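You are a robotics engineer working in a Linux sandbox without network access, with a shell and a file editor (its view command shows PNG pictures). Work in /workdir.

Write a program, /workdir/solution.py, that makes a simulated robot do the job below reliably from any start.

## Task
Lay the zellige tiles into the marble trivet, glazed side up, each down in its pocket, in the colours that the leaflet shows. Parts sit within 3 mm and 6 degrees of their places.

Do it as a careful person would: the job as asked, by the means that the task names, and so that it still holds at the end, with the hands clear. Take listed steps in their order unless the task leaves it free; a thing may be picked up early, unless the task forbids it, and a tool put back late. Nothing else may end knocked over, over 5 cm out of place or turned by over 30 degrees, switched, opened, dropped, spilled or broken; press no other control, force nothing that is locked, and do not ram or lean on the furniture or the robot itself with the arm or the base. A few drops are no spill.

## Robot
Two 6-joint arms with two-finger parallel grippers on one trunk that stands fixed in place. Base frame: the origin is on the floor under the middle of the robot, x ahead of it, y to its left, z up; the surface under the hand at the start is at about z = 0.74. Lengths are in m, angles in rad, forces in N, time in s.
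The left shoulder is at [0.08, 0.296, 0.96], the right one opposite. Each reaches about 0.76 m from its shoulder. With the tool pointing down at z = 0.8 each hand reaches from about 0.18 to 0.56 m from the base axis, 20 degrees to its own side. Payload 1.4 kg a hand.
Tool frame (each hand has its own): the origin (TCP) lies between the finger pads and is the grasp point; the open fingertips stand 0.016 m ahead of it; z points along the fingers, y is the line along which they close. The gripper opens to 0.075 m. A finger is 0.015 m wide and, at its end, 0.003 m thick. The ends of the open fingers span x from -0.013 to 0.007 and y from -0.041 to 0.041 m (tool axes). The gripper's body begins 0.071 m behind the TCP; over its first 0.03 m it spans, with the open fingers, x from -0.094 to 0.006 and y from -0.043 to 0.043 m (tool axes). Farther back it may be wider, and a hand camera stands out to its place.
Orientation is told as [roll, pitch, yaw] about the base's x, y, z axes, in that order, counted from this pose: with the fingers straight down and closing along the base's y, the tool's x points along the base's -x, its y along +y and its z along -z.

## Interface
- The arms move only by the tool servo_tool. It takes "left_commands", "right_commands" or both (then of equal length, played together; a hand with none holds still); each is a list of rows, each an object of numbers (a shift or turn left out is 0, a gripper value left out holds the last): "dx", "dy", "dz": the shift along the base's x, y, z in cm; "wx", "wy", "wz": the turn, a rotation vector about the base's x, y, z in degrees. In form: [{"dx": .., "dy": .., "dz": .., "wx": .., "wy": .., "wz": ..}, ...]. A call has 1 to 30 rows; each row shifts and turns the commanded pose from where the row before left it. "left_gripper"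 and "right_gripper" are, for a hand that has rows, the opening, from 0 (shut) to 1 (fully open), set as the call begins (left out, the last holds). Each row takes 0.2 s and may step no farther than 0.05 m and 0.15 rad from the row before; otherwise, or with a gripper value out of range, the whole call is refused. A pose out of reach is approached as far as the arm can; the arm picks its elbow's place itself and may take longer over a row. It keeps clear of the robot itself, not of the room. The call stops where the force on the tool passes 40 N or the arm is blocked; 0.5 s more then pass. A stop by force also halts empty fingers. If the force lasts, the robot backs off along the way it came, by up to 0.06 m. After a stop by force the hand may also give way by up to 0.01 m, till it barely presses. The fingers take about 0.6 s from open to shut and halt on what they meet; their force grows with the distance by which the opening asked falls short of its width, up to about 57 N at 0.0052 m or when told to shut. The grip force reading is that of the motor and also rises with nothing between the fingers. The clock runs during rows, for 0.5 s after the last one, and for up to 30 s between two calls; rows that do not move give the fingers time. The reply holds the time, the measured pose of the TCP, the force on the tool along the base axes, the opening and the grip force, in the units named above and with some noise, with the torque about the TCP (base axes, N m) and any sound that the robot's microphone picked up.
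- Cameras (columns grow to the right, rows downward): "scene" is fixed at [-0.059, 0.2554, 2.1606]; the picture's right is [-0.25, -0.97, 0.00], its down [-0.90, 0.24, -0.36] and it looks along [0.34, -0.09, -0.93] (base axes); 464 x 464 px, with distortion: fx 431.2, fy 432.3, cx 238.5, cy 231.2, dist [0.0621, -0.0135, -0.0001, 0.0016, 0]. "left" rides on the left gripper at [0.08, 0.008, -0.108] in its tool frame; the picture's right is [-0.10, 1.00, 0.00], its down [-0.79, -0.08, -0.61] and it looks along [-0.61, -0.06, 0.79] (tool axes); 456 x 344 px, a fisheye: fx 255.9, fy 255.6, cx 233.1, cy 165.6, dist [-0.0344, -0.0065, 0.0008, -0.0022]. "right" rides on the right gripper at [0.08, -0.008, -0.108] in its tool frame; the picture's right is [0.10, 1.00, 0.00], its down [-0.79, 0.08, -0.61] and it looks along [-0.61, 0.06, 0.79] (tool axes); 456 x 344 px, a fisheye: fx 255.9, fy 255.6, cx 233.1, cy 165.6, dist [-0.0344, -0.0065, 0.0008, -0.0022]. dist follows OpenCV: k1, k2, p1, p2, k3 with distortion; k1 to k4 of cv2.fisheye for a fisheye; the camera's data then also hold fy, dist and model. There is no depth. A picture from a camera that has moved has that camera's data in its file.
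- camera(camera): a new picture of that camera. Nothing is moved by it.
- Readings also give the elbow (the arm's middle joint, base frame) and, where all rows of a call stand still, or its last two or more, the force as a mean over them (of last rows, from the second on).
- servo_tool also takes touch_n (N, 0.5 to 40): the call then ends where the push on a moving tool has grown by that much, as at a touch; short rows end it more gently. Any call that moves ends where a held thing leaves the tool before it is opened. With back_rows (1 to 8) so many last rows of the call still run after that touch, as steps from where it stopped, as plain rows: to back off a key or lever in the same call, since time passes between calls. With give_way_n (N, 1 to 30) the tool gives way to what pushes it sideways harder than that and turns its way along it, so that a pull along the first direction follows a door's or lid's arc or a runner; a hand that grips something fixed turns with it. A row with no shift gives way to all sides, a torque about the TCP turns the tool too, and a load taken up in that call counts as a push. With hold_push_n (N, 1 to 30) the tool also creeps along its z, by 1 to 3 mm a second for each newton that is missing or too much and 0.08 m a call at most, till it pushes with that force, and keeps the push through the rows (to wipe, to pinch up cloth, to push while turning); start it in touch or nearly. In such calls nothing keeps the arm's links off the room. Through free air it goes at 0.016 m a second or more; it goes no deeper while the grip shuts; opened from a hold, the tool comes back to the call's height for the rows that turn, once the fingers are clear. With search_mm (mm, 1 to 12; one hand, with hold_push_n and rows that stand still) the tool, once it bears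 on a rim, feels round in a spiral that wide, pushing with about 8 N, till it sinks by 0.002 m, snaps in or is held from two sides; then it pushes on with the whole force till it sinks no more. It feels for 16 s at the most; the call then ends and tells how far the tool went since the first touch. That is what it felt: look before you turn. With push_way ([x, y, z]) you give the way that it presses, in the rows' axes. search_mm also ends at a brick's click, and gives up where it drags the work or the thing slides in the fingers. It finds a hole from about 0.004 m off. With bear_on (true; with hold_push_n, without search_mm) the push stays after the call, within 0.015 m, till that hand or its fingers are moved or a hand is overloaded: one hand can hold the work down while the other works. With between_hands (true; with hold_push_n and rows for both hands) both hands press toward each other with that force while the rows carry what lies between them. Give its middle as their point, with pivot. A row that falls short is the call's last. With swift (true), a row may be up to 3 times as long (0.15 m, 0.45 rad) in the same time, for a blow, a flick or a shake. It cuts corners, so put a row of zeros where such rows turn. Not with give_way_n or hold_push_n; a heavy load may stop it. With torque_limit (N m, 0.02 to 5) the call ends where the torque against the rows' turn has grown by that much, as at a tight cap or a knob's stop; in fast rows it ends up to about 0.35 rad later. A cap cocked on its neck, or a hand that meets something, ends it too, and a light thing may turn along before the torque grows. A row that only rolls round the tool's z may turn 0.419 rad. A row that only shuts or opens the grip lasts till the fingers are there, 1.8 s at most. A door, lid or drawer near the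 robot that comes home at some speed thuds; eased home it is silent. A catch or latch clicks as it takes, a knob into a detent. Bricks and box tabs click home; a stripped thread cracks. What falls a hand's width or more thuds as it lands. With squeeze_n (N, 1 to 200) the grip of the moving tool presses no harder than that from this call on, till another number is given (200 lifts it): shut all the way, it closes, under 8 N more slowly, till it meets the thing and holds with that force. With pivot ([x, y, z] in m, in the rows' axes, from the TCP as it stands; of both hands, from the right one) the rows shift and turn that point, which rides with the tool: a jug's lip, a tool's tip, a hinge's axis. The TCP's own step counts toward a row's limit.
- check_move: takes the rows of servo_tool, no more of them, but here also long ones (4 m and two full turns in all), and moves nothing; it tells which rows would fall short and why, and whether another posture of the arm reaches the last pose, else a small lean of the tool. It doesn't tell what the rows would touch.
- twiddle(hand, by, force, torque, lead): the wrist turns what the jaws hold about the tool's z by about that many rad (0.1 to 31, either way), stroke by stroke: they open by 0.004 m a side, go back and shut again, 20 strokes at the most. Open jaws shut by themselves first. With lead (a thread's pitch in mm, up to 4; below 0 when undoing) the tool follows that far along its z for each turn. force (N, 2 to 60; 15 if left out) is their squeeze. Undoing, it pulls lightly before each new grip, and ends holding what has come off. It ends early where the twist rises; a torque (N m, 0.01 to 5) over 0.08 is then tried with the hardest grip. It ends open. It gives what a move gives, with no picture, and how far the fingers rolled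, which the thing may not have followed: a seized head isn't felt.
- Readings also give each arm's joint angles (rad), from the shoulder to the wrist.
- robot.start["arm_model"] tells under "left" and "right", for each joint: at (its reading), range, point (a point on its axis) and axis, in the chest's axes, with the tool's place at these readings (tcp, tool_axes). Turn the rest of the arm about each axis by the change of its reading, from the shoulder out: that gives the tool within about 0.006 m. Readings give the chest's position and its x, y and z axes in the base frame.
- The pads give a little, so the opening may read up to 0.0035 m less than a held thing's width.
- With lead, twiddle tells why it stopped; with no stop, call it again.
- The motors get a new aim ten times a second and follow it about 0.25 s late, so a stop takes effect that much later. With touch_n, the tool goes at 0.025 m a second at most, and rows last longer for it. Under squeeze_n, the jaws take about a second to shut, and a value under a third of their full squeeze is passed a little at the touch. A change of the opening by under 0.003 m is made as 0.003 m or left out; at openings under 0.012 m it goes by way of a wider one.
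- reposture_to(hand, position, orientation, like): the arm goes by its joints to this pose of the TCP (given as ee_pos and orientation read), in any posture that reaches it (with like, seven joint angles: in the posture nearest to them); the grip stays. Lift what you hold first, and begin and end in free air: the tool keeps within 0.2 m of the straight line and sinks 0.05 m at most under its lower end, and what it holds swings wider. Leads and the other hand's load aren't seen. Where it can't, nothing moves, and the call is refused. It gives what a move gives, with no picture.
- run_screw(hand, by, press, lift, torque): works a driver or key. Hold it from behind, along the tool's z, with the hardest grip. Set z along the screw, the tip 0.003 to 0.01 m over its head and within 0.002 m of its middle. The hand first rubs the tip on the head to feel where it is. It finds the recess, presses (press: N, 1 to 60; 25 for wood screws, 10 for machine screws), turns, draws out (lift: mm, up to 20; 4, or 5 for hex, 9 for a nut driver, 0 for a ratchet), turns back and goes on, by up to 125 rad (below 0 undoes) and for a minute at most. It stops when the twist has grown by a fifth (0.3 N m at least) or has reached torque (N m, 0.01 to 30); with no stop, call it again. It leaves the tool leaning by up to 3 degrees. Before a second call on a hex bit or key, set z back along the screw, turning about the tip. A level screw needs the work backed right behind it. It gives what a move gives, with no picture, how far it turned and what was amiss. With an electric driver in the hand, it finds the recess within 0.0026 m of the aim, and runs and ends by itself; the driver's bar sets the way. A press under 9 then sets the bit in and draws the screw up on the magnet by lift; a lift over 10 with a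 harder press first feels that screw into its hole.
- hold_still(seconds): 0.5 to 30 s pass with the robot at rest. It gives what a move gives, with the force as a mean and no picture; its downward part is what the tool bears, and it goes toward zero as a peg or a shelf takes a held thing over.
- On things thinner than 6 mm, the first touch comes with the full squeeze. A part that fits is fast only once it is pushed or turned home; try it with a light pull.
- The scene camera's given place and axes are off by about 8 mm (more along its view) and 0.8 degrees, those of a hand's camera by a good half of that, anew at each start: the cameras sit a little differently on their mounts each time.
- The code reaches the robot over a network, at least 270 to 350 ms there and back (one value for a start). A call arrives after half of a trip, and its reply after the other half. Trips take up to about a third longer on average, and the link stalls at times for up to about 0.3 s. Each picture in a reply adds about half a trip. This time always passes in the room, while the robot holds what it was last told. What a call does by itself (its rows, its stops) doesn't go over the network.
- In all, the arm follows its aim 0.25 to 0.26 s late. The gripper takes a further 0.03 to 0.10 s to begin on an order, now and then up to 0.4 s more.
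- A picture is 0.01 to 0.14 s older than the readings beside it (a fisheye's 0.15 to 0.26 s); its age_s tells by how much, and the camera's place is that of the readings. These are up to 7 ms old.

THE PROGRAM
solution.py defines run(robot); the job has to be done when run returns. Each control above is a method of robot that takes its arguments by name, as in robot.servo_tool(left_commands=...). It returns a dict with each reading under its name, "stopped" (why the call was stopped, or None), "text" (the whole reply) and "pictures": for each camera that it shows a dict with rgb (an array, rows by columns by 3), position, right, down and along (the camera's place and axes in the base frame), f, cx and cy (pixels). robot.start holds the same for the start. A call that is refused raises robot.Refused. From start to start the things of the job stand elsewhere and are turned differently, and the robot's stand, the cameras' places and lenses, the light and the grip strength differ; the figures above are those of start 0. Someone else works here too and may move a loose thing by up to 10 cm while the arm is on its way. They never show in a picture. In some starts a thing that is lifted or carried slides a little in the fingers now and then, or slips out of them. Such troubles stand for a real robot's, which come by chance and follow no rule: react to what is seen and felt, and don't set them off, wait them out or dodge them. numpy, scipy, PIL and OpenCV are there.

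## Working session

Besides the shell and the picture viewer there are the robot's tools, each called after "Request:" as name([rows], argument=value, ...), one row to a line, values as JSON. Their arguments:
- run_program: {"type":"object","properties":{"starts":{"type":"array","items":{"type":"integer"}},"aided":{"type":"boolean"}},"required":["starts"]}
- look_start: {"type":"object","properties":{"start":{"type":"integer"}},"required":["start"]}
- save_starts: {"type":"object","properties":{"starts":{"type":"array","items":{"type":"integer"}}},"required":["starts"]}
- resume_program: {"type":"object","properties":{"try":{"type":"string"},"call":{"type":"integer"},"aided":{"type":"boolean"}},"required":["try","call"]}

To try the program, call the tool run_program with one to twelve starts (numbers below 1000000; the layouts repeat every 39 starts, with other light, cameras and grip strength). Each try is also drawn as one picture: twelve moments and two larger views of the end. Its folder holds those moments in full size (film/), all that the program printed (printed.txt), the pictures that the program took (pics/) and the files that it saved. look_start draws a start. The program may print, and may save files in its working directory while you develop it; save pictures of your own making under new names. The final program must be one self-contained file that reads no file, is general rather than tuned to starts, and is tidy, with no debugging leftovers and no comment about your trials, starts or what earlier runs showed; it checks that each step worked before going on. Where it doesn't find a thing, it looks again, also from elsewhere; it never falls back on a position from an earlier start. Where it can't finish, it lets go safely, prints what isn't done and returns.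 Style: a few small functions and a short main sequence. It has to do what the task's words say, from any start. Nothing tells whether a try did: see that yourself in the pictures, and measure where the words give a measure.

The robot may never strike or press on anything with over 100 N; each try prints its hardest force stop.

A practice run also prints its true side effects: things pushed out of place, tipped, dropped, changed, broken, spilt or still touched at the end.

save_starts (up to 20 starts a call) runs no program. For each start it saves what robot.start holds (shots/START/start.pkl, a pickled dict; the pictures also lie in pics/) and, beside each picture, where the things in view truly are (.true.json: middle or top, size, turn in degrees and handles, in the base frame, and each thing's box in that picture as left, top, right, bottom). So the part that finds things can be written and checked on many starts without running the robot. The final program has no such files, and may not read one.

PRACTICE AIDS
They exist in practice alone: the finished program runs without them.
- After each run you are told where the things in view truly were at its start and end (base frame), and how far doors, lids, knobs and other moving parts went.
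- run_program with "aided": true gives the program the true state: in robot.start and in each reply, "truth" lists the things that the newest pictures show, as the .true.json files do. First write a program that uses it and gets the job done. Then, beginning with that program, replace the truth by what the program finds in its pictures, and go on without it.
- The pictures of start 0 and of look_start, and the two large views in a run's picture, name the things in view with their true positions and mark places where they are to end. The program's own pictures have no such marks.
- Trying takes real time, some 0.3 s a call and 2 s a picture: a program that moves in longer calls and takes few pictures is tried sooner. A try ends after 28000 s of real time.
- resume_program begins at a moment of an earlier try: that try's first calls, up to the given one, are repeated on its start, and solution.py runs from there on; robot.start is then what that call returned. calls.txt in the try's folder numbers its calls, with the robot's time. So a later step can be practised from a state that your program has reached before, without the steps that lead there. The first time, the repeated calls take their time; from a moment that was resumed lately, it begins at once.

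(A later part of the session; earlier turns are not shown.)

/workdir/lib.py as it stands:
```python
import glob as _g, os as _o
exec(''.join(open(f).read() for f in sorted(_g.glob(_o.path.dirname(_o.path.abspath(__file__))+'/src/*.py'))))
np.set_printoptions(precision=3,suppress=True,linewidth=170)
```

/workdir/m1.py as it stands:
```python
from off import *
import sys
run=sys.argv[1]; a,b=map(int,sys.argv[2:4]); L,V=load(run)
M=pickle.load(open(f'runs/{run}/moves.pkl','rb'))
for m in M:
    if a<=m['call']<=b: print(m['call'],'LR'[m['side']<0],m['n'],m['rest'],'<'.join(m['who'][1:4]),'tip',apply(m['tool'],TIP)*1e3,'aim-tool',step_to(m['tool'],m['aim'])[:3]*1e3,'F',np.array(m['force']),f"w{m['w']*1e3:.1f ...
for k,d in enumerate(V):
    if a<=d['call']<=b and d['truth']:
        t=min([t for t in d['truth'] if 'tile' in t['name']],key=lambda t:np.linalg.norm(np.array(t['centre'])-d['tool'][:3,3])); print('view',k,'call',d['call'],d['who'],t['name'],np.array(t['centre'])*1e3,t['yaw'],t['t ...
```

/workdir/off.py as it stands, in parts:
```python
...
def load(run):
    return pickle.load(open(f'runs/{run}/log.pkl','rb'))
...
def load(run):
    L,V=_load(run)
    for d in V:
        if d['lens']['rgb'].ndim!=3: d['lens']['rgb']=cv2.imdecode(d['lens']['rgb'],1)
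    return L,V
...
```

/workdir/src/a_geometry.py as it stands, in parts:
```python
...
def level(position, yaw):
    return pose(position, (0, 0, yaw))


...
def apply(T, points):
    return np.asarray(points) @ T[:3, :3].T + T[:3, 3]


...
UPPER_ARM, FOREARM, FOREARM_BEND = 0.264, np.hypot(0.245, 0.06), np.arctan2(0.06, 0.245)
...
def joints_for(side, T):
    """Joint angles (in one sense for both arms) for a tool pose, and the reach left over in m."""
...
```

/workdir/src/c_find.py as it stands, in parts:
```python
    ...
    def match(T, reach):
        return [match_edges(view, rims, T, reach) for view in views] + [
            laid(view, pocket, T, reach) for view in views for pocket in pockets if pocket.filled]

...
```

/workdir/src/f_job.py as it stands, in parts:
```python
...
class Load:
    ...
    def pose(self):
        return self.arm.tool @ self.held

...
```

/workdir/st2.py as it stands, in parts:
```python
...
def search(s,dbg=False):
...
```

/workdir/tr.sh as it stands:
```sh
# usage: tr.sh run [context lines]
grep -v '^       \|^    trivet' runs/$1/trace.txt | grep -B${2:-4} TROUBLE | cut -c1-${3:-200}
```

```bash
cd /workdir && sh tr.sh 031_start9 6 200; echo ======; sh tr.sh 031_start24 6 200
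```

```text
   pinch right w53.7 lean 10
slid [452.5  17.9 760. ] y2 t0 -> [450.4  17.8 760. ] y2 t0 goal [441.4  17.6 760. ] y1 t0
  study v36 black diamond 0.82 [461.1 503.6 763.3] y93 t0  err[-3.9  3.6 -1.2] tilt 0/0
t=321 call 109 left lean 38 w29 black diamond [461.1 503.6 763.3] y93 t0
   felt 2.0 F 7.8
    locate v37 0.17 [ 7.3 -1.1  0.  -0.  -0.   6.2] 
!! TROUBLE the black diamond is not seen where it was call 116
--
t=439 call 154 left lean 38 w50 red large star [458.3 401.6 765.1] y-4 t0
   felt 0.5 F 6.2
    locate v52 0.79 [ 5.3  2.4 -0.  -0.   0.   1.4]  err[-8.5  2.   1.2] tilt 0/0
    locate v53 0.78 [-0.5 -1.6 -0.  -0.   0.  -0.4]  err[-8.9  0.4  1.2] tilt 0/0
   lined 2 el2.24 [-7.1 -1.6  1.8 -1.1] [ 0.9 -0.4 -1.  -0.2]
   width 47.3 held [ 1.   0.  -0.6]
!! TROUBLE stopped in row 8 (left hand): the arm was blocked (forearm on something outside); the commanded pose is now the measured one call 169
--
    offset_in v100 0.85 [-0.2  0.7 -0.  -0.   0.  -0.2]  err[-7.6  1.3  1.7] tilt 0/0
  study v101 green petal 0.83 [527.9 502.9 764.7] y89 t0  err[-5.1  2.9  0.2] tilt 0/0
  study v102 green petal 0.89 [499.6 295.6 763.4] y29 t0  err[-4.4  1.6 -1.1] tilt 0/0
  study v103 green petal 0.84 [ 531.2 -238.6  763.5] y89 t0  err[-1.8  1.4 -1. ] tilt 0/0
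  study v104 green petal 0.88 [ 532.4 -442.6  764.3] y88 t0 
t=924 call 349 right lean 10 w30 green petal [ 532.4 -442.6  764.3] y-92 t0
!! TROUBLE the green petal is not felt where it was call 353
======
   lined 3 el0.89 [ 0.6  2.   1.9 -0.2] [ 1.2  0.2  2.8 -0.3] [-0.4 -0.5  0.2 -0.3]
    see v108 0.72 [-0.2  0.2 -0.6 -0.4 -1.6 -0. ]  err[-6.6 -5.1 -1.2] tilt 1/0
   insert True [-0.6 -0.4 -0.5 -0.2 -1.  -0.2] sunk False give 1.1 raised 0.0 bite 5.6 F [-1.4  1.7  8.4] w29.1
    offset_in v109 0.74 [-1.9  1.6 -0.   0.   0.  -1.4]  err[-8.  -4.   2.9] tilt 0/0
  study v110 yellow diamond 0.83 [516.6 395.6 763.4] y140 t0  err[-2.4 -1.4 -1.1] tilt 0/0
  study v111 yellow diamond 0.84 [333.6 386.  761. ] y104 t30  err[27.3  0.1  5.7] tilt 30/0
!! TROUBLE the yellow diamond is not where it seemed to be call 385
--
    see v164 0.80 [ 0.1 -0.1  0.1  0.2 -0.5 -0. ]  err[-6.8 -2.1  0.6] tilt 0/0
   lined 2 el1.22 [1.8 0.6 4.4 0.3] [-0.  -0.7 -0.8  0.3]
    see v165 0.74 [ 0.2  0.1  0.2  0.2 -0.4 -0. ]  err[-7.6 -2.1 -1.6] tilt 1/0
   insert True [-0.2 -1.   0.5  0.3 -0.6  0.3] sunk True give 0.6 raised 0.0 bite 7.8 F [-0.6  0.5  8.7] w28.0
    offset_in v166 0.80 [-0.6 -0.6  0.   0.  -0.   1.3]  err[-6.3 -2.8  0.4] tilt 0/0
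t=1298 call 564 left lean 10 w29 black diamond [454.5 504.7 762. ] y82 t0
!! TROUBLE the black diamond is not felt where it was call 569
--
   width 36.1 held [0.6 0.  0.2]
    -> table [ 310.  -131.2  757. ] y0 t0
    see v211 0.84 [ 0.8  0.3  0.7 -0.   0.   0. ] 
t=1669 call 729 left lean 46 w37 red small star [ 309.7 -131.8  755.5] y-90 t0
   felt -6.1 F 6.2
    locate v212 0.40 [ 2.6 -8.3  0.1 -0.   0.   3.4] 
!! TROUBLE the red small star is not seen where it was call 739
```

```bash
cd /workdir && cat > t2.py <<'E'
from off import *
import glob
np.set_printoptions(precision=3, suppress=True, linewidth=200)
for f in sorted(glob.glob('runs/03*/moves.pkl')):
    M=pickle.load(open(f,'rb'))
    for i,m in enumerate(M):
        if "blocked" in m['text'] or 'turn_over' in m['who'][:3] and m['options'] is not None and m['w']>.07 and m['n']==0:
            T=m['reading']; q=joints_for(m['side'],T)[0]
            W=level((0.06, 0.3 * m['side'], 0.96), q[0]) @ pose((0.02, 0, 0), (0, q[1], 0)) @ pose((0, 0, UPPER_ARM), (0, q[2], 0))
            print(f.split('/')[1],m['call'],m['side'],m['n'],m['who'][1:4],'BLOCKED' if 'blocked' in m['text'] else '', m['force'])
            print('   tcp',T[:3,3],'z',T[:3,2],'q',q,'elbow',W[:3,3],'wrist',apply(W,(-.06,0,.245)),'w2',apply(T,(-.044,0,-.166)))
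E
python3 t2.py; grep -v '^       \|^    trivet\|^    locate\|^    see\|^    offset\|lined' runs/031_start15/trace.txt | cut -c1-170 | sed -n 1,45p; grep -n -i "sound\|thud\|crack" runs/031_start15/calls.txt | head
```

```text
030_start15 403 -1 0 ['turn_over', 'g', '_advance']  [0.2, 0.5, 1.9]
   tcp [ 0.314 -0.245  0.829] z [-0.021  0.954 -0.298] q [-0.433  0.964  2.004  1.127  1.03   0.67 ] elbow [ 0.275 -0.399  1.111] wrist [ 0.367 -0.442  0.88 ] w2 [ 0.312 -0.416  0.837]
030_start9 161 1 0 ['turn_over', 'g', '_advance']  [0.2, 1.6, 1.3]
   tcp [0.309 0.254 0.826] z [ 0.486  0.809 -0.33 ] q [-0.873  0.865  2.182  0.846  1.102  0.701] elbow [0.202 0.131 1.131] wrist [0.255 0.067 0.893] w2 [0.223 0.106 0.839]
030_start9 237 1 0 ['turn_over', 'g', '_advance']  [-0.3, 1.9, 0.9]
   tcp [0.309 0.255 0.826] z [ 0.487  0.812 -0.322] q [-0.872  0.872  2.179  0.855  1.109  0.69 ] elbow [0.203 0.13  1.13 ] wrist [0.256 0.067 0.891] w2 [0.223 0.107 0.838]
031_start15 125 1 7 ['steer', 'g', 'turn_over'] BLOCKED [2.0, -0.5, -0.2]
   tcp [0.212 0.072 0.875] z [-0.578 -0.807 -0.117] q [-0.343  0.958  2.015  1.333 -1.269 -0.366] elbow [0.282 0.221 1.112] wrist [0.377 0.187 0.88 ] w2 [0.312 0.21  0.851]
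031_start15 177 1 7 ['steer', 'g', 'turn_over'] BLOCKED [1.0, 2.4, -0.5]
   tcp [0.296 0.146 0.866] z [-0.086 -0.988 -0.131] q [ 0.062  0.869  2.165  0.949 -1.373 -0.7  ] elbow [0.281 0.314 1.13 ] wrist [0.367 0.319 0.893] w2 [0.312 0.315 0.844]
031_start15 234 -1 0 ['turn_over', 'g', '_advance']  [3.5, 0.7, 13.2]
   tcp [ 0.279 -0.401  0.867] z [-0.001 -0.998 -0.058] q [ 0.302  1.04   2.137  1.342 -1.262 -0.25 ] elbow [ 0.296 -0.226  1.094] wrist [ 0.345 -0.211  0.847] w2 [ 0.276 -0.233  0.832]
031_start9 169 1 7 ['steer', 'g', 'turn_over'] BLOCKED [1.9, -1.2, 6.4]
   tcp [0.276 0.178 0.865] z [-0.008 -0.997 -0.08 ] q [ 0.217  0.981  2.206  1.18  -1.332 -0.419] elbow [0.294 0.351 1.107] wrist [0.341 0.362 0.859] w2 [0.273 0.347 0.834]
bearings [514.  -82.1 760. ] y170 t0 [array([ 2.1,  0.8,  0.6,  2.1, -3.5,  0.4,  2. ,  0.6,  0.4,  0.2, -0.8]), array([ 0.5,  0.2,  0.8, -1.8,  0.9, -3.7, -2. , -0.6,  0
survey: loose 19 laid 0 trivet [516.5 -82.4 760. ] y170 t0 call 63 v13
   pinch left w54.1 lean 10
   pinch right w54.1 lean 10
slid [516.5 -82.4 760. ] y170 t0 -> [479.3 -84.1 760. ] y169 t0 goal [470.  -82.1 760. ] y170 t0
   pinch left w53.7 lean 10
   pinch right w54.1 lean 10
slid [479.3 -84.1 760. ] y169 t0 -> [478.4 -84.7 760. ] y169 t0 goal [470.  -82.1 760. ] y170 t0
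  study v35 green petal 0.81 [480.1 121.9 756.4] y-1 t0  err[-4.9  5.9 -0.1] tilt 0/0
t=305 call 110 left lean 38 w30 green petal [480.1 121.9 756.4] y-1 t0
   felt 0.8 F 6.2
   width 29.2 held [-1.   0.   0.7]
!! TROUBLE stopped in row 3 (left hand): the arm was blocked (forearm on something outside); the commanded pose is now the measured one call 125
    -> table [310.   75.3 757. ] y-68 t0
!! TROUBLE left hand out of reach, approached as far as the arm can: row 6 (row 6: the arm would meet the robot's body; short by 0.005 m and 0.07 rad) call 126
!! TROUBLE left hand out of reach, approached as far as the arm can: row 1 (row 1: the arm would meet the robot's body; short by 0.0 m and 0.0 rad) call 127
survey: loose 20 laid 0 trivet [478.1 -83.9 760. ] y169 t0 call 159 v38
  study v50 yellow diamond 0.82 [330.2 208.6 757.4] y148 t0  err[-12.8   3.6   0.9] tilt 0/0
t=429 call 162 left lean 38 w29 yellow diamond [330.2 208.6 757.4] y-32 t0
   felt -1.1 F 10.7
   width 27.9 held [-1.2 -0.   0.7]
!! TROUBLE stopped in row 5 (left hand): the arm was blocked (forearm on something outside); the commanded pose is now the measured one call 177
    -> table [310.   76.1 757. ] y-23 t0
survey: loose 19 laid 0 trivet [477.5 -83.1 760. ] y169 t0 call 215 v54
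  study v66 red small star 0.77 [ 478.  -576.9  766.3] y22 t0 
t=574 call 218 right lean 38 w37 red small star [ 478.  -576.9  766.3] y-68 t0
   felt 1.0 F 7.6
   width 36.0 held [0.7 0.  0.5]
   turned over red small star [279.4 378.1 940.1] y0 t1 [ 269.9 -403.8  877.7] y106 t85
!! TROUBLE flipped on purpose call 235
survey: loose 18 laid 0 trivet [478.  -83.4 760. ] y169 t0 call 266 v69
  study v81 bare overturned petal 0.60 [381.8 595.9 759.5] y-141 t90 
!! TROUBLE the bare overturned petal stood on its side call 272
survey: loose 18 laid 0 trivet [477.5 -83.3 760. ] y169 t0 call 303 v82
  study v94 bare overturned petal 0.34 [476.4 577.2 760.5] y111 t24 
!! TROUBLE the bare overturned petal is not where it seemed to be call 306
survey: loose 17 laid 0 trivet [478.6 -83.7 760. ] y169 t0 call 335 v95
  study v107 red large star 0.71 [558.1 303.6 763.6] y-2 t0  err[-6.9  3.6 -0.9] tilt 0/0
t=869 call 338 left lean 27 w50 red large star [558.1 303.6 763.6] y-47 t0
   felt 1.4 F 7.2
   width 47.9 held [ 2.6 -0.  -1.8]
    -> red large star at 0 degrees [478.6 -83.7 769.5] y-56 t0
   insert True [-1.7  1.4  1.2  0.7  1.   0.2] sunk True give 0.3 raised 0.0 bite 6.5 F [-1.6  1.1  8.8] w47.6
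  study v114 blue petal 0.87 [476.  351.8 764.7] y128 t0  err[-10.    3.8   0.2] tilt 0/0
  study v115 blue petal 0.89 [481.  252.2 763.4] y95 t0  err[-7.   3.2 -1.1] tilt 0/0
```

```bash
cd /workdir && grep -n "yellow diamond at 270\|black diamond at 45" runs/031_start21/trace.txt; awk '/-> yellow diamond at 270/{c++} c==1' runs/031_start21/trace.txt | grep -v '^    trivet' | cut -c1-170 | head -60
```

```text
543:    -> yellow diamond at 270 degrees [583.9   9.6 769.5] y-76 t0
604:!! TROUBLE the yellow diamond at 270 degrees does not go down into its pocket call 911
626:    -> yellow diamond at 270 degrees [583.3   8.5 769.5] y-76 t0
686:    -> black diamond at 45 degrees [610.6 189.4 769.5] y59 t0
753:!! TROUBLE the black diamond at 45 degrees does not go down into its pocket call 1109
    -> yellow diamond at 270 degrees [583.9   9.6 769.5] y-76 t0
    see v276 0.72 [ 1.3 -1.3  5.2 -0.  -0.   0. ]  err[-4.4 -0.  -0.5] tilt 0/0
    see v277 0.79 [-0.1 -0.  -0.2 -0.  -0.  -0. ]  err[-5.2 -0.1 -0.2] tilt 0/1
   lined 2 el1.15 [2.8 2.6 8.7 0.1] [-0.1 -0.4 -0.9 -0.3]
    see v278 0.82 [-0. -0. -0. -0. -0.  0.]  err[-4.8 -0.4 -1.6] tilt 1/1
   insert False [ 1.3 -1.6  4.5 -0.5 -0.5 -0.4] sunk True give 1.1 raised 0.0 bite 9.4 F [-3.   3.9  8.5] w28.1
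    see v279 0.70 [-0.1  0.  -0.2 -0.2 -0.2  0. ]  err[-3.3  1.7 -1.3] tilt 0/0
    see v280 0.72 [-0.  -0.1  0.2  0.1  0.1  0. ]  err[-4.6  0.8 -0.3] tilt 0/0
    see v281 0.74 [-0.  -0.1  0.1 -0.1 -0.1  0. ]  err[-4.9 -0.7 -0.6] tilt 0/0
    see v282 0.73 [-0.1 -0.  -0.   0.1  0.1  0. ]  err[-5.3 -0.2 -1. ] tilt 0/0
   lined 4 el1.14 [0.6 1.1 3.  0.1] [ 1.2  0.9 -0.5 -0. ] [ 0.4  1.8  0.3 -0.1] [-0.4  0.  -0.7 -0.2]
    see v283 0.73 [ 0.  -0.1  0.2 -0.2 -0.2  0. ]  err[-4.8  0.3 -1.8] tilt 1/1
   insert False [ 1.6 -1.5  4.6 -0.5 -0.7 -0.2] sunk True give 1.1 raised 0.0 bite 9.7 F [-6.3  3.9 10. ] w28.1
    see v284 0.68 [-0.1  0.1 -0.4  0.2  0.2 -0. ]  err[-3.7  1.4 -1. ] tilt 0/0
    see v285 0.76 [ 0.  -0.1  0.3  0.2  0.2  0. ]  err[-5.1 -0.6 -0.7] tilt 0/0
    see v286 0.81 [-0. -0.  0. -0. -0.  0.]  err[-4.8  0.1 -0.5] tilt 0/0
   lined 3 el1.14 [2.4 1.7 0.9 0.2] [1.  2.3 0.8 0.1] [ 0.3 -0.8  0.3 -0.1]
    see v287 0.76 [ 0.  -0.   0.1 -0.1 -0.1  0. ]  err[-4.7  0.5 -1.8] tilt 0/1
   insert False [ 1.3 -1.6  4.6 -0.3 -0.3 -0.2] sunk True give 1.1 raised 0.0 bite 9.6 F [-2.5  1.6 10.5] w28.1
    see v288 0.71 [-0.1 -0.  -0.  -0.1 -0.1  0. ]  err[-3.9  0.7 -0.2] tilt 0/0
    see v289 0.78 [-0.1 -0.  -0.1  0.1  0.1  0. ]  err[-5.3  0.1 -0.5] tilt 0/0
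   lined 2 el1.14 [1.3 2.9 2.2 0.3] [ 0.6  0.1 -0.8 -0. ]
    see v290 0.77 [-0.  -0.  -0.   0.1  0.1  0. ]  err[-5.4  0.  -2.1] tilt 0/1
   insert False [ 1.4 -1.3  4.3 -0.3 -0.3 -0.1] sunk True give 1.1 raised 0.0 bite 9.5 F [-6.7  4.6 11.2] w28.1
    see v291 0.73 [-0.1 -0.  -0.1  0.2  0.3  0. ]  err[-5.1 -0.7 -0.7] tilt 0/0
    see v292 0.76 [-0.  -0.1  0.1 -0.2 -0.2  0. ]  err[-5.5 -1.3 -0.1] tilt 0/0
   lined 2 el1.15 [2.3 3.8 2.3 0.2] [-0.1  0.4 -0.2 -0.2]
    see v293 0.78 [-0.   0.  -0.1  0.2  0.2 -0. ]  err[-6.2 -0.8 -2.3] tilt 0/1
   insert False [ 1.  -1.1  4.7 -0.4 -0.  -0.4] sunk True give 1.1 raised 0.0 bite 9.5 F [-10.    5.4  12.2] w28.1
    see v294 0.74 [-0.  -0.  -0.   0.2  0.2 -0. ]  err[-5.9 -0.5 -0.5] tilt 0/0
    see v295 0.72 [-0.  -0.   0.  -0.1 -0.1  0. ]  err[-5.5 -0.5 -0.3] tilt 0/1
    see v296 0.81 [-0.  -0.   0.1 -0.  -0.   0. ]  err[-5.1 -0.6 -0.1] tilt 0/1
    see v297 0.73 [-0. -0.  0. -0. -0.  0.]  err[-5.4 -1.  -0.1] tilt 0/1
    see v298 0.75 [-0.1 -0.  -0.1  0.   0.   0. ]  err[-4.7  0.9 -0.7] tilt 0/1
   lined 5 el1.16 [2.2 2.9 2.9 0.1] [-0.5  1.  -0.5 -0.2] [-1.1  0.2  1.1 -0.3] [ 0.9 -0.9 -2.3  0. ] [ 0.1 -0.6  1.2  0.1]
    see v299 0.76 [ 0.  -0.   0.1 -0.1 -0.1  0. ]  err[-5.8 -0.5 -2.6] tilt 1/1
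   insert False [ 0.9 -1.1  4.6 -0.6 -0.1 -0.2] sunk True give 1.1 raised 0.0 bite 9.5 F [-9.   4.8 11.5] w28.1
!! TROUBLE the yellow diamond at 270 degrees does not go down into its pocket call 911
    -> table [ 310.  -134.2  757. ] y-90 t0
    see v300 0.85 [-0.  -0.  -0.  -0.5 -0.3  0. ]  err[-6.4 -0.  -0.8] tilt 0/1
survey: loose 8 laid 11 trivet [559.5 104.6 760. ] y14 t0 call 949 v301
       black diamond [541.3 581.  760.1] y104 t0
       black diamond [517.1 475.2 760.1] y96 t0
       black diamond [ 576.6 -223.7  760.5] y43 t0
       black diamond [ 400.  -270.3  760.1] y116 t0
       yellow diamond [ 306.8 -128.   760.2] y90 t0
       red small star [ 442.5 -108.9  760.2] y43 t0
       red small star [ 447.8 -358.2  760.1] y-2 t0
       green petal [ 583.4 -338.9  760.5] y86 t0
  study v313 yellow diamond 0.74 [ 310.5 -129.2  760. ] y90 t0  err[-7.5  6.8  3.5] tilt 0/0
t=2264 call 953 left lean 31 w29 yellow diamond [ 310.5 -129.2  760. ] y-90 t0
   felt -2.6 F 8.5
    locate v314 0.84 [ 2.7 -2.2 -0.  -0.  -0.   1.6]  err[-4.8  4.6  0.9] tilt 0/0
    locate v315 0.82 [-2.1 -0.6 -0.   0.   0.  -0.4]  err[-6.8  4.   0.8] tilt 0/0
   lined 2 el1.64 [-3.   4.7  5.  -1.4] [ 1.9 -0.3 -0.8 -0.1]
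   width 27.7 held [ 1.4 -0.  -0.3]
```

```bash
cd /workdir && sed -n 530,543p runs/031_start21/trace.txt | cut -c1-170;  python3 m1.py 031_start21 845 872 | cut -c1-200; sed -n 676,753p runs/031_start21/trace.txt | grep -v '^    trivet\|^    see' | cut -c1-170
```

```text
    trivet 0.73 [ 0.1  0.2  0.4  0.  -0.  -0. ]
   lined 4 el0.75 [0.6 1.  2.1 0.2] [-1.2  1.5 -1.9  0. ] [ 1.3  0.9  1.3 -0.1] [ 0.3  1.1  0.2 -0.1]
    see v272 0.64 [ 0.2 -0.1  0.5  0.3  0.7 -0. ]  err[-5.2  0.8 -1.2] tilt 0/0
    trivet 0.73 [ 0.2  0.4  0.5  0.  -0.  -0. ]
   insert True [ 0.3  0.  -0.2  0.   0.5 -0.2] sunk True give 1.1 raised -0.2 bite 4.5 F [ 0.3 -0.1  9.1] w27.7
    trivet 0.74 [-0.  -0.   0.7 -0.  -0.1 -0. ]
    offset_in v273 0.85 [-0.4  0.6 -0.   0.   0.   0.9]  err[-5.   1.9  2.2] tilt 0/0
t=2037 call 840 left lean 38 w29 yellow diamond [ 512.3 -142.9  761.2] y-86 t0
   felt 3.7 F 7.8
    locate v274 0.88 [ 1.2 -1.4 -0.1  0.  -0.   0.2]  err[-6.6  0.7  0.3] tilt 0/0
    locate v275 0.89 [ 0.5 -0.6  0.  -0.  -0.  -0.2]  err[-6.1  0.2  0.3] tilt 0/0
   lined 2 el0.74 [-2.   2.   6.9 -0.5] [-0.9  1.3 -0.9 -0.1]
   width 28.1 held [-1.1  0.   0.1]
    -> yellow diamond at 270 degrees [583.9   9.6 769.5] y-76 t0
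845 L 0 2 pick<take<g tip [ 515.1 -146.3  775. ] aim-tool [-1.  -1.7  9.9] F [ 5.7 -6.1 -1.1] w40.7 ['left_finger_force: 0.0']
846 L 7 1 approach<pick<take tip [ 514.  -145.7  781.9] aim-tool [-0.1 -2.4  3.1] F [-3.   2.1  2.2] w40.7 ['left_finger_force: 0.0']
848 L 7 1 approach<line_up<_lu tip [ 515.6 -147.   774.1] aim-tool [ 0.2 -3.2  4. ] F [-5.   4.   1.6] w40.7 ['left_finger_force: 0.0']
850 L 4 1 sink<pick<take tip [ 517.  -146.8  760.4] aim-tool [-1.1 -3.3  4.6] F [-5.3  4.   1.6] w40.7 ['left_finger_force: 0.0']
851 L 0 6 pick<take<g tip [ 518.8 -149.   761.3] aim-tool [-2.8 -1.2  3.9] F [-4.   3.6  0.5] w28.1 ['left_finger_force: 43.4']
852 L 3 0 rise<travel<carry_over tip [ 519.1 -150.3  794.7] aim-tool [-3.1  0.  10.4] F [ 0.4 -0.8 -1.9] w28.1 ['left_finger_force: 43.3']
853 L 11 2 travel<carry_over<_co tip [586.7   9.6 787. ] aim-tool [-0.3 -2.1  4.1] F [-1.3  0.4  1.6] w28.1 ['left_finger_force: 43.2']
854 L 7 1 approach<carry_over<_co tip [585.7   7.9 779.5] aim-tool [ 0.3 -2.7  2.7] F [-0.1 -0.3  1.3] w28.1 ['left_finger_force: 43.4']
856 L 7 1 approach<line_up<_lu tip [583.    4.9 770. ] aim-tool [ 0.2 -2.4  3.6] F [0.  0.7 1.6] w28.1 ['left_finger_force: 42.4']
858 L 0 10 push_down<insert<_ins tip [584.4   3.5 763.6] aim-tool [-1.1 -1.2 10. ] F [-3.   3.9  8.5] w28.1 ['left_finger_force: 42.7']
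860 L 4 0 rise<travel<carry_over tip [585.1   3.3 800.1] aim-tool [-1.8 -0.8  4.9] F [ 1.7 -1.4 -1.9] w28.1 ['left_finger_force: 42.9']
861 L 3 2 travel<carry_over<_co tip [584.1   9.9 786.7] aim-tool [ 1.1 -1.3 -0.6] F [-0.8  0.   0.8] w28.1 ['left_finger_force: 42.8']
862 L 7 1 approach<carry_over<_co tip [585.    8.7 774.1] aim-tool [ 1.2 -1.5 -1.5] F [0.2 0.9 2.3] w28.1 ['left_finger_force: 42.5']
864 L 7 1 approach<line_up<_lu tip [584.7   7.9 770.9] aim-tool [ 0.8 -1.7 -1.3] F [ 0.6 -0.9  0.8] w28.1 ['left_finger_force: 42.4']
866 L 7 1 approach<line_up<_lu tip [583.5   7.4 771.5] aim-tool [ 1.  -2.1 -1.4] F [-0.2  0.9  1.4] w28.1 ['left_finger_force: 42.7']
868 L 7 1 approach<line_up<_lu tip [583.1   6.  770. ] aim-tool [ 0.8 -2.5 -0.3] F [-2.6  1.5  0.9] w28.1 ['left_finger_force: 42.9']
870 L 0 10 push_down<insert<_ins tip [584.6   4.6 763.1] aim-tool [-0.5 -1.1  6.7] F [-6.3  3.9 10. ] w28.1 ['left_finger_force: 42.3']
872 L 4 0 rise<travel<carry_over tip [586.1   4.2 798.8] aim-tool [-1.9 -0.7  6.3] F [ 1.3 -0.5 -2.1] w28.1 ['left_finger_force: 42.3']
view 274 call 847 line_up diamond tile [ 520. -145.  756.] -87.0 0 tip [ 514.  -145.7  781.9]
view 275 call 849 line_up diamond tile [ 520. -145.  756.] -87.0 0 tip [ 515.6 -147.   774.1]
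view 276 call 855 line_up diamond tile [589.   9. 781.] -77.0 0 tip [585.7   7.9 779.5]
view 277 call 857 line_up diamond tile [587.   6. 771.] -78.0 1 tip [583.    4.9 770. ]
view 278 call 859 insert diamond tile [588.   5. 766.] -78.0 1 tip [584.4   3.5 763.6]
view 279 call 863 line_up diamond tile [587.   8. 776.] -77.0 0 tip [585.    8.7 774.1]
view 280 call 865 line_up diamond tile [588.   8. 772.] -77.0 0 tip [584.7   7.9 770.9]
view 281 call 867 line_up diamond tile [587.   9. 773.] -77.0 0 tip [583.5   7.4 771.5]
view 282 call 869 line_up diamond tile [587.   7. 772.] -77.0 0 tip [583.1   6.  770. ]
view 283 call 871 insert diamond tile [588.   5. 766.] -77.0 1 tip [584.6   4.6 763.1]
   insert True [ 1.7  0.3 -2.   0.1 -0.1 -0.2] sunk True give 1.8 raised 0.0 bite 5.1 F [-5.5 -4.1  4.9] w27.7
    offset_in v339 0.89 [-0.2 -0.2  0.  -0.   0.   0.8] 
t=2419 call 1029 left lean 27 w29 black diamond [538.5 580.7 765.1] y104 t0
   felt 0.7 F 5.3
    locate v340 0.94 [-0.8 -0.6 -0.1 -0.  -0.   0.3]  err[-6.3  3.1  1.2] tilt 0/0
    locate v341 0.94 [ 0.7  0.2  0.1  0.  -0.   0.2]  err[-5.6  3.3  1.2] tilt 0/0
   lined 2 el0.95 [ 0.8  0.3  5.7 -0.3] [-0.3 -0.7  0.1 -0.4]
   width 28.1 held [-1.4 -0.   0.1]
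    -> black diamond at 45 degrees [610.6 189.4 769.5] y59 t0
   lined 5 el0.90 [1.5 1.7 6.8 0. ] [-1.1  1.2 -0.9 -0.2] [ 1.   0.7  1.6 -0.2] [-0.7  0.9 -0.9 -0.4] [-0.  -1.3  0.1 -0.3]
   insert False [-0.1 -1.   3.4  0.2  0.3 -0.2] sunk False give 1.0 raised 1.9 bite 11.6 F [-0.1  0.7  7. ] w28.1
   lined 2 el0.92 [0.8 1.2 3.5 0.1] [ 0.5  0.5 -1.2 -0.1]
   insert False [ 0.4  0.2  8.8 -0.  -0.2 -0.2] sunk False give 1.0 raised 0.5 bite 10.2 F [-1.2 -0.1  6.9] w27.7
   lined 2 el0.93 [-0.6  1.6  4.  -0.3] [-0.2  0.2 -0.   0.1]
   insert False [-0.7  0.2  3.7  0.4 -0.1  0.3] sunk False give 1.0 raised 2.3 bite 12.0 F [-2.5  0.3 11.5] w27.7
   lined 4 el0.93 [0.3 2.3 2.6 0.2] [ 0.7 -0.7 -0.9 -0.3] [-0.3 -1.9 -0.1 -0.3] [-0.2 -0.6 -0.7 -0.1]
   insert False [-0.2 -0.7  9.2  0.6 -0.3  0.1] sunk False give 1.0 raised 0.6 bite 10.3 F [-3.2  0.   8.6] w27.7
   lined 4 el0.91 [-0.5  2.3  1.5 -0.1] [ 0.7  1.1 -0.3 -0.3] [-1.1  0.2 -2.4 -0.1] [ 0.9 -0.5  2.5 -0. ]
   insert False [ 0.5 -0.4  3.7  0.1 -0.2 -0.1] sunk False give 1.0 raised 2.4 bite 12.1 F [-0.1 -1.3 11.5] w27.7
   lined 4 el0.92 [-1.3  3.4  1.5  0. ] [-0.1 -1.8  0.7 -0.4] [-0.4 -1.1 -0.1 -0.3] [-0.1  0.1  0.2 -0.1]
   insert False [-0.4 -0.2  9.2  1.2 -0.5  0.1] sunk False give 1.0 raised 0.6 bite 10.3 F [-6.2  0.3 10.4] w27.7
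!! TROUBLE the black diamond at 45 degrees does not go down into its pocket call 1109
```

```bash
cd /workdir && cat > t3.py <<'E'
import re,glob,collections,numpy as np
rows=[]
for f in sorted(glob.glob('runs/02[6-9]*/trace.txt')+glob.glob('runs/03*/trace.txt')):
    cur=None
    for l in open(f):
        m=re.match(r't=\d+ call (\d+) (\w+) lean (-?\d+) w(\d+) (\w+) ([a-z ]+) \[',l)
        if m: cur=dict(run=f.split('/')[1],call=int(m[1]),arm=m[2],lean=int(m[3]),w=int(m[4]),shape=m[6],ins=[]); rows.append(cur)
        elif cur is None: continue
        elif l.startswith('   felt'): cur['felt']=float(l.split()[1]); cur['F']=float(l.split()[3])
        elif l.startswith('   lined') and 'el' not in cur: cur['el']=float(l.split()[2][2:])
        elif l.startswith('    see') and 'see' not in cur: cur['see']=[float(x) for x in re.search(r'\[(.*?)\]',l)[1].split()]
        elif l.startswith('   insert'):
            cur['ins'].append('True' in l.split()[1]); 
            m=re.search(r'raised (\S+) bite (\S+)',l)
            if m and 'bite' not in cur: cur['bite']=float(m[2])-float(m[1])+7*np.sin(np.radians(abs(cur['lean'])))
rows=[r for r in rows if 'see' in r and r['ins']]
for s in ('petal','diamond','large star','small star'):
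    z=np.array([r['see'][2] for r in rows if r['shape']==s]); b=np.array([r['bite'] for r in rows if r['shape']==s and 'bite' in r]); print(s,len(z),np.percentile(z,[0,5,25,50,75,95,100]).round(1),'bite',np.percentile(b,[0,5,25,50,75,95,100]).round(1))
for r in rows:
    if abs(r['see'][2])>2.5 or len(r['ins'])>2: print(r['run'],r['call'],r['arm'],r['lean'],r['shape'],'el',r.get('el'),'felt',r.get('felt'),r.get('F'),'see',r['see'][:3],'bite',round(r.get('bite',0),1),''.join('01'[i] for i in r['ins']))
print(collections.Counter(len(r['ins']) for r in rows))
E
python3 t3.py
```

```text
petal 153 [-2.  -0.8 -0.1  0.3  0.7  1.7  3.2] bite [ 6.4  7.   8.   8.5  9.   9.9 10.2]
diamond 148 [-1.5 -0.6  0.   0.4  0.8  2.1  5.2] bite [ 6.3  7.5  8.1  8.6  9.2 10.6 13.7]
large star 20 [-0.3 -0.3  0.1  0.2  0.7  0.9  1.1] bite [7.3 7.7 8.3 8.6 9.1 9.5 9.7]
small star 28 [-0.8 -0.3  0.   0.3  0.7  1.8  2.5] bite [ 7.3  7.4  7.9  8.5  9.4 10.1 10.5]
027_start21 444 left 40 diamond el 0.83 felt -0.1 7.2 see [-0.1, 0.1, -0.3] bite 0 0001
027_start21 503 left 45 diamond el 1.63 felt None None see [-0.3, 0.2, -1.5] bite 0 00000
027_start21 905 left 34 diamond el 1.14 felt 0.8 8.1 see [0.9, 0.2, 2.2] bite 0 00000
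027_start33 281 right 20 petal el 1.25 felt -2.8 8.9 see [0.1, 0.4, 0.7] bite 0 001
027_start33 393 right 10 diamond el 1.67 felt -2.6 8.2 see [-0.2, -0.2, -0.3] bite 0 001
028_start10 176 right 34 petal el 2.64 felt 2.7 2.5 see [-0.2, -0.1, -0.4] bite 7.6 0001
028_start21 682 left 42 petal el 2.48 felt -0.6 4.5 see [0.0, -0.3, 1.2] bite 7.8 001
028_start24 617 left 38 diamond el 2.58 felt 2.0 0.5 see [-0.1, 0.1, -0.6] bite 7.6 001
029_start21 641 left 27 petal el 0.77 felt 1.1 5.6 see [1.9, -0.2, 3.2] bite 10.2 1
029_start7 795 right 27 diamond el 1.41 felt 1.5 8.9 see [1.9, 0.3, 3.1] bite 11.3 1
030_start15 864 left 31 diamond el 0.77 felt 2.3 8.6 see [0.4, -1.0, 2.1] bite 11.0 000000
030_start21 544 left 34 diamond el 2.07 felt 2.1 4.0 see [0.4, -0.1, 0.9] bite 8.3 001
030_start9 680 right 10 diamond el 2.59 felt None None see [-0.4, -0.1, -0.4] bite 8.1 000000
031_start21 783 left 34 diamond el 2.08 felt 2.9 6.5 see [-0.1, 0.0, -0.3] bite 8.3 001
031_start21 840 left 38 diamond el 0.74 felt 3.7 7.8 see [1.3, -1.3, 5.2] bite 13.7 000000
031_start21 953 left 31 diamond el 1.64 felt -2.6 8.5 see [0.4, -0.4, 1.2] bite 8.7 001
031_start21 1029 left 27 diamond el 0.95 felt 0.7 5.3 see [2.2, 1.1, 4.3] bite 12.9 000000
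031_start24 170 left 31 petal el 1.99 felt -1.7 5.7 see [0.2, -0.2, 0.5] bite 8.6 001
Counter({1: 318, 2: 15, 3: 8, 6: 4, 4: 2, 5: 2})
```

```bash
cd /workdir && cat >> t3.py <<'E'
R=[r for r in rows if 'bite' in r and 'felt' in r]
for lo,hi in ((0,.8),(.8,.95),(.95,1.1),(1.1,1.3),(1.3,1.6),(1.6,2),(2,3)):
    for a,b in ((-30,15),(15,29),(29,50)):
        z=np.array([r['bite'] for r in R if lo<=r['el']<hi and a<r['lean']<b])
        if len(z): print((lo,hi),(a,b),len(z),z.mean().round(1),z.std().round(1),z.max().round(1),end=' | ')
    print()
print([(r['run'][2:],r['arm'][0],r['el'],r['lean'],r['felt'],r['F'],round(r['bite'],1)) for r in R if r['el']<1.0])
E
python3 t3.py | tail -8; for r in 030_start15 030_start9; do grep -B70 "does not go down" runs/$r/trace.txt | grep insert | tail -6 | cut -c1-150; done
```

```text
(0, 0.8) (15, 29) 3 9.0 0.9 10.2 | (0, 0.8) (29, 50) 8 10.0 1.8 13.7 | 
(0.8, 0.95) (-30, 15) 1 7.8 0.0 7.8 | (0.8, 0.95) (15, 29) 4 9.5 0.5 10.1 | (0.8, 0.95) (29, 50) 4 7.8 0.3 8.2 | 
(0.95, 1.1) (-30, 15) 7 9.0 0.9 10.2 | (0.95, 1.1) (15, 29) 7 9.3 1.5 12.9 | (0.95, 1.1) (29, 50) 2 9.8 0.1 9.9 | 
(1.1, 1.3) (-30, 15) 26 8.7 0.9 10.2 | (1.1, 1.3) (15, 29) 14 8.8 0.6 10.2 | (1.1, 1.3) (29, 50) 6 9.5 1.0 11.3 | 
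(1.3, 1.6) (-30, 15) 21 8.3 0.8 10.0 | (1.3, 1.6) (15, 29) 22 9.0 0.9 11.3 | (1.3, 1.6) (29, 50) 9 9.1 0.7 10.2 | 
(1.6, 2) (-30, 15) 36 8.3 0.8 9.9 | (1.6, 2) (15, 29) 23 8.5 0.6 9.7 | (1.6, 2) (29, 50) 8 8.8 0.9 10.5 | 
(2, 3) (-30, 15) 25 8.5 0.9 10.3 | (2, 3) (15, 29) 19 8.4 0.7 9.9 | (2, 3) (29, 50) 16 8.4 0.7 10.1 | 
[('8_start10', 'l', 0.68, 31, 0.0, 7.2, np.float64(8.9)), ('8_start33', 'l', 0.91, 20, 0.7, 7.7, np.float64(9.0)), ('9_start21', 'l', 0.77, 27, 1.1, 5.6, np.float64(10.2)), ('9_start21', 'r', 0.67, 38, -1.9, 7.1, np.float64(9.5)), ('9_start21', 'l', 0.77, 38, 1.2, 7.6, np.float64(8.3)), ('9_start32', 'l', 0.88, 20, 0.4, 6.8, np.float64(10.1)), ('0_start15', 'r', 0.72, 27, 0.4, 7.3, np.float64(7.9)), ('0_start15', 'r', 0.96, 20, 1.2, 7.8, np.float64(8.6)), ('0_start15', 'r', 0.91, 27, 1.7, 5.5, np.float64(9.8)), ('0_start15', 'l', 0.77, 31, 2.3, 8.6, np.float64(11.0)), ('0_start15', 'r', 0.82, 31, 0.2, 6.4, np.float64(7.8)), ('0_start21', 'l', 0.81, 31, 0.7, 9.6, np.float64(7.3)), ('0_start21', 'r', 0.7, 38, -0.5, 6.3, np.float64(9.7)), ('0_start21', 'l', 0.75, 38, 0.0, 8.1, np.float64(11.2)), ('0_start21', 'l', 0.96, 27, 1.9, 5.5, np.float64(9.1)), ('1_start15', 'r', 0.69, 27, 0.1, 6.0, np.float64(9.0)), ('1_start15', 'r', 0.97, 20, 1.0, 8.1, np.float64(9.2)), ('1_start15', 'r', 0.88, 27, 1.0, 8.3, np.float64(9.1)), ('1_start15', 'l', 0.78, 31, 2.0, 5.8, np.float64(8.0)), ('1_start15', 'l', 0.87, 10, 0.7, 7.1, np.float64(7.8)), ('1_start15', 'r', 0.81, 31, 0.3, 7.4, np.float64(8.0)), ('1_start21', 'l', 0.8, 31, 0.4, 8.5, np.float64(8.2)), ('1_start21', 'l', 0.74, 38, 3.7, 7.8, np.float64(13.7)), ('1_start21', 'l', 0.95, 27, 0.7, 5.3, np.float64(12.9))]
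   insert False [ 1.  -0.5  2.3 -1.7 -0.7  0.3] sunk False give 0.5 raised 1.7 bite 9.1 F [-2.9  0.9  8.4] w27.9
   insert False [ 0.2  0.7  4.3  0.1  0.4 -0.4] sunk False give 0.5 raised 3.5 bite 11.1 F [-3.6  3.   8.9] w27.9
   insert False [ 0.5  0.4  9.9  0.   0.6 -0.1] sunk False give 0.5 raised 1.8 bite 9.1 F [-0.4  0.4  7.6] w27.9
   insert False [-0.2  0.8  4.4 -1.   0.2  0.3] sunk False give 0.5 raised 3.5 bite 11.1 F [-3.8  2.3  9.6] w27.9
   insert False [ 1.1  0.3  9.7 -0.4  0.2  0.2] sunk False give 0.5 raised 1.9 bite 9.1 F [-0.6  1.9 10.9] w27.9
   insert False [-0.1  0.5  4.2 -1.6 -0.2 -0.1] sunk False give 0.5 raised 3.5 bite 11.0 F [-3.1  2.6 11.1] w27.9
   insert False [-0.1 -0.6  4.4 -0.1 -0.4 -0.1] sunk False give -1.0 raised 2.1 bite 9.0 F [1.8 0.9 8.9] w28.2
   insert False [ 0.7  0.4  3.   0.  -0.1  0.4] sunk False give -1.0 raised 4.9 bite 12.0 F [ 0.3 -0.7  7.6] w28.2
   insert False [-1.1 -0.6  6.1 -0.1  1.1 -0. ] sunk False give -1.0 raised 5.6 bite 12.7 F [ 0.  -0.6  9.3] w28.2
   insert False [-1.4 -0.5  6.9 -0.5  1.3 -0. ] sunk False give -1.0 raised 5.7 bite 12.7 F [-2.5 -1.2  8.8] w27.9
   insert False [-1.1 -0.7  7.3 -0.6  0.5  0.5] sunk False give -1.0 raised 5.4 bite 12.6 F [-3.9 -2.5  8.9] w27.9
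   insert False [-1.  -0.9  7.  -0.2  0.4  0.4] sunk False give -1.0 raised 5.4 bite 12.6 F [-2.4 -1.   9.9] w27.9
```

```bash
cd /workdir && grep -n "slid\|bearings" runs/031_start24/trace.txt | cut -c1-150; grep -A60 "^t=.*red small star" runs/031_start24/trace.txt | grep -v '^    trivet\|^       ' | cut -c1-170 | head -70; python3 m1.py 031_start24 729 740 | cut -c1-180
```

```text
1:bearings [552.   32.7 760. ] y178 t0 [array([-0.3,  0.5,  0.5,  0.6, -1. , -0.2, -0.7,  3. , -1.2,  0.2, -0.9]), array([-0.4,  0.9,  0.1,  1.7,  1.4
32:slid [553.5  32.5 760. ] y178 t0 -> [516.6  29.3 760. ] y-173 t0 goal [508.   32.7 760. ] y-169 t0
t=1582 call 686 right lean 10 w37 red small star [ 394.9 -470.1  762.9] y-49 t0
   felt 2.4 F 8.9
    locate v202 0.88 [-5.5  2.4 -0.   0.   0.  -1.8] 
    locate v203 0.83 [-0.1 -1.4  0.   0.  -0.   1.6] 
   lined 2 el1.86 [ 4.9 -1.9  4.7  1.9] [ 0.5  1.9 -0.7 -0.7]
   width 35.8 held [0.4 0.  0.4]
    -> red small star at 0 degrees [364.8  10.  769.5] y7 t0
    see v204 0.65 [ 0.  -0.3 -0.1  0.1 -0.1  0. ] 
    see v205 0.63 [ 0.2 -0.2  0.  -0.   0.   0. ] 
    see v206 0.65 [-0.  -0.1 -0.   0.1 -0.1 -0. ] 
   lined 3 el1.48 [0.9 1.3 2.9 0.1] [ 0.9 -0.2 -0.1  0. ] [ 0.2 -0.8  0.7 -0.3]
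    see v207 0.79 [ 0.1  0.2  0.2 -0.  -0.   0. ] 
   insert True [-0.1 -1.1  0.   0.1 -0.3 -0.3] sunk True give 0.3 raised 0.0 bite 6.3 F [-1.4 -1.8  7.4] w35.8
    offset_in v208 0.92 [-0.3 -1.1 -0.   0.  -0.  -0.5] 
t=1628 call 710 right lean 10 w37 red small star [ 470.8 -161.7  759. ] y-16 t0
   felt -2.7 F 9.1
    locate v209 0.77 [-0.3  1.5  0.   0.  -0.  -0.1] 
    locate v210 0.75 [-0.1  0.3 -0.   0.   0.  -0.9] 
   lined 2 el1.49 [ 0.1 -1.2  5.1  0.4] [ 0.3 -0.9 -0.1  1.3]
   width 36.1 held [0.6 0.  0.2]
    -> table [ 310.  -131.2  757. ] y0 t0
    see v211 0.84 [ 0.8  0.3  0.7 -0.   0.   0. ] 
t=1669 call 729 left lean 46 w37 red small star [ 309.7 -131.8  755.5] y-90 t0
   felt -6.1 F 6.2
    locate v212 0.40 [ 2.6 -8.3  0.1 -0.   0.   3.4] 
!! TROUBLE the red small star is not seen where it was call 739
   lined 0 el1.96
survey: loose 1 laid 18 trivet [518.3  28.6 760. ] y-173 t0 call 771 v213
  study v225 red small star 0.67 [ 303.4 -112.5  758.8] y-1 t0 
t=1781 call 774 left lean 46 w37 red small star [ 303.4 -112.5  758.8] y-91 t0
   felt -3.2 F 6.3
    locate v226 0.71 [ 2.5 -5.8  0.1 -0.  -0.   1.3] 
    locate v227 0.69 [-1.8 -0.5 -0.   0.   0.  -3.1] 
   lined 2 el2.03 [-3.   7.2  1.9 -1.3] [ 0.6 -0.1  0.5  2. ]
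   width 36.1 held [-0.4 -0.  -0.8]
    -> red small star at 180 degrees [671.   48.2 769.5] y-38 t0
    see v228 0.54 [ 0.1 -0.1  0.5 -0.1 -0.2  0. ] 
    see v229 0.60 [ 0.   0.   0.1 -0.1 -0.2 -0. ] 
    see v230 0.56 [-0.  -0.1  0.1  0.   0.   0. ] 
   lined 3 el0.80 [-0.1  2.2  2.  -0.3] [ 1.2 -0.6 -0.   0.2] [-0.8  0.2 -1.   0.3]
    see v231 0.65 [ 0.   0.   0.1 -0.  -0.  -0. ] 
   insert True [ 1.4 -1.2  0.2 -0.2 -0.5  0.4] sunk True give 1.0 raised 0.0 bite 4.6 F [-6.   2.7 10.4] w35.8
    offset_in v232 0.78 [-0.  -1.5 -0.   0.   0.  -1. ] 
survey: loose 0 laid 19 trivet [517.8  28.3 760. ] y-172 t0 call 825 v233
729 R 4 3 rise<let_go<set_down tip [ 311.7 -130.2  804.6] aim-tool [-0.3  0.1  0.4] F [ 1.6  1.1 -1.7] w44.0 ['right_finger_force: 0.0']
730 R 20 0 travel<park<use tip [ 280.3 -380.7  924.2] aim-tool [-0.3  0.6 -0.2] F [ 1.7 -0.7 -0.9] w44.0 ['right_finger_force: 0.0']
731 L 24 0 travel<feel_top<g tip [345.  -90.9 815.5] aim-tool [ 1.6 -4.2 -1. ] F [ 0.9 -0.5  1.8] w0.0 ['left_finger_force: 21.0']
732 L 4 2 travel<feel_top<g tip [ 310.8 -134.9  783.2] aim-tool [ 0.9 -1.5 -0.8] F [-0.6  0.2  1.8] w0.0 ['left_finger_force: 21.9']
733 L 3 1 steer<g<feel_top tip [ 312.1 -136.5  768.9] aim-tool [ 0.4 -1.4 -1.2] F [-1.   2.2  2.5] w0.0 ['left_finger_force: 22.0']
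734 L 0 10 push_down<feel_top<g tip [ 317.9 -147.4  758.4] aim-tool [-5.2  8.8 10. ] F [ 0.3 -0.7  3.2] w0.0 ['left_finger_force: 22.1']
735 L 0 6 push_down<feel_top<g tip [ 321.7 -154.8  754.6] aim-tool [-8.7 16.1  1. ] F [0.1 0.4 6.2] w0.0 ['left_finger_force: 21.6']
736 L 2 0 rise<pick<take tip [ 314.8 -144.   758.6] aim-tool [-2.1  5.9 11.1] F [ 1.5 -2.3 -0.7] w0.0 ['left_finger_force: 22.3']
737 L 0 2 pick<take<g tip [ 312.5 -139.9  755.9] aim-tool [ 0.1  2.  13.5] F [ 2.3 -3.1 -2.4] w48.4 ['left_finger_force: 0.1']
738 L 7 1 approach<pick<take tip [ 310.1 -134.7  761.6] aim-tool [ 1.5  0.3 12.1] F [0.1 1.  1.9] w48.4 ['left_finger_force: 0.1']
740 L 1 3 let_go<free_hands<work tip [ 310.2 -134.2  761.4] aim-tool [ 1.3 -0.2 15.3] F [ 0.6 -2.1 -0.3] w56.3 ['left_finger_force: 0.0']
view 212 call 739 line_up diamond tile [463. -48. 761.] -127.0 0 tip [ 310.1 -134.7  761.6]
```

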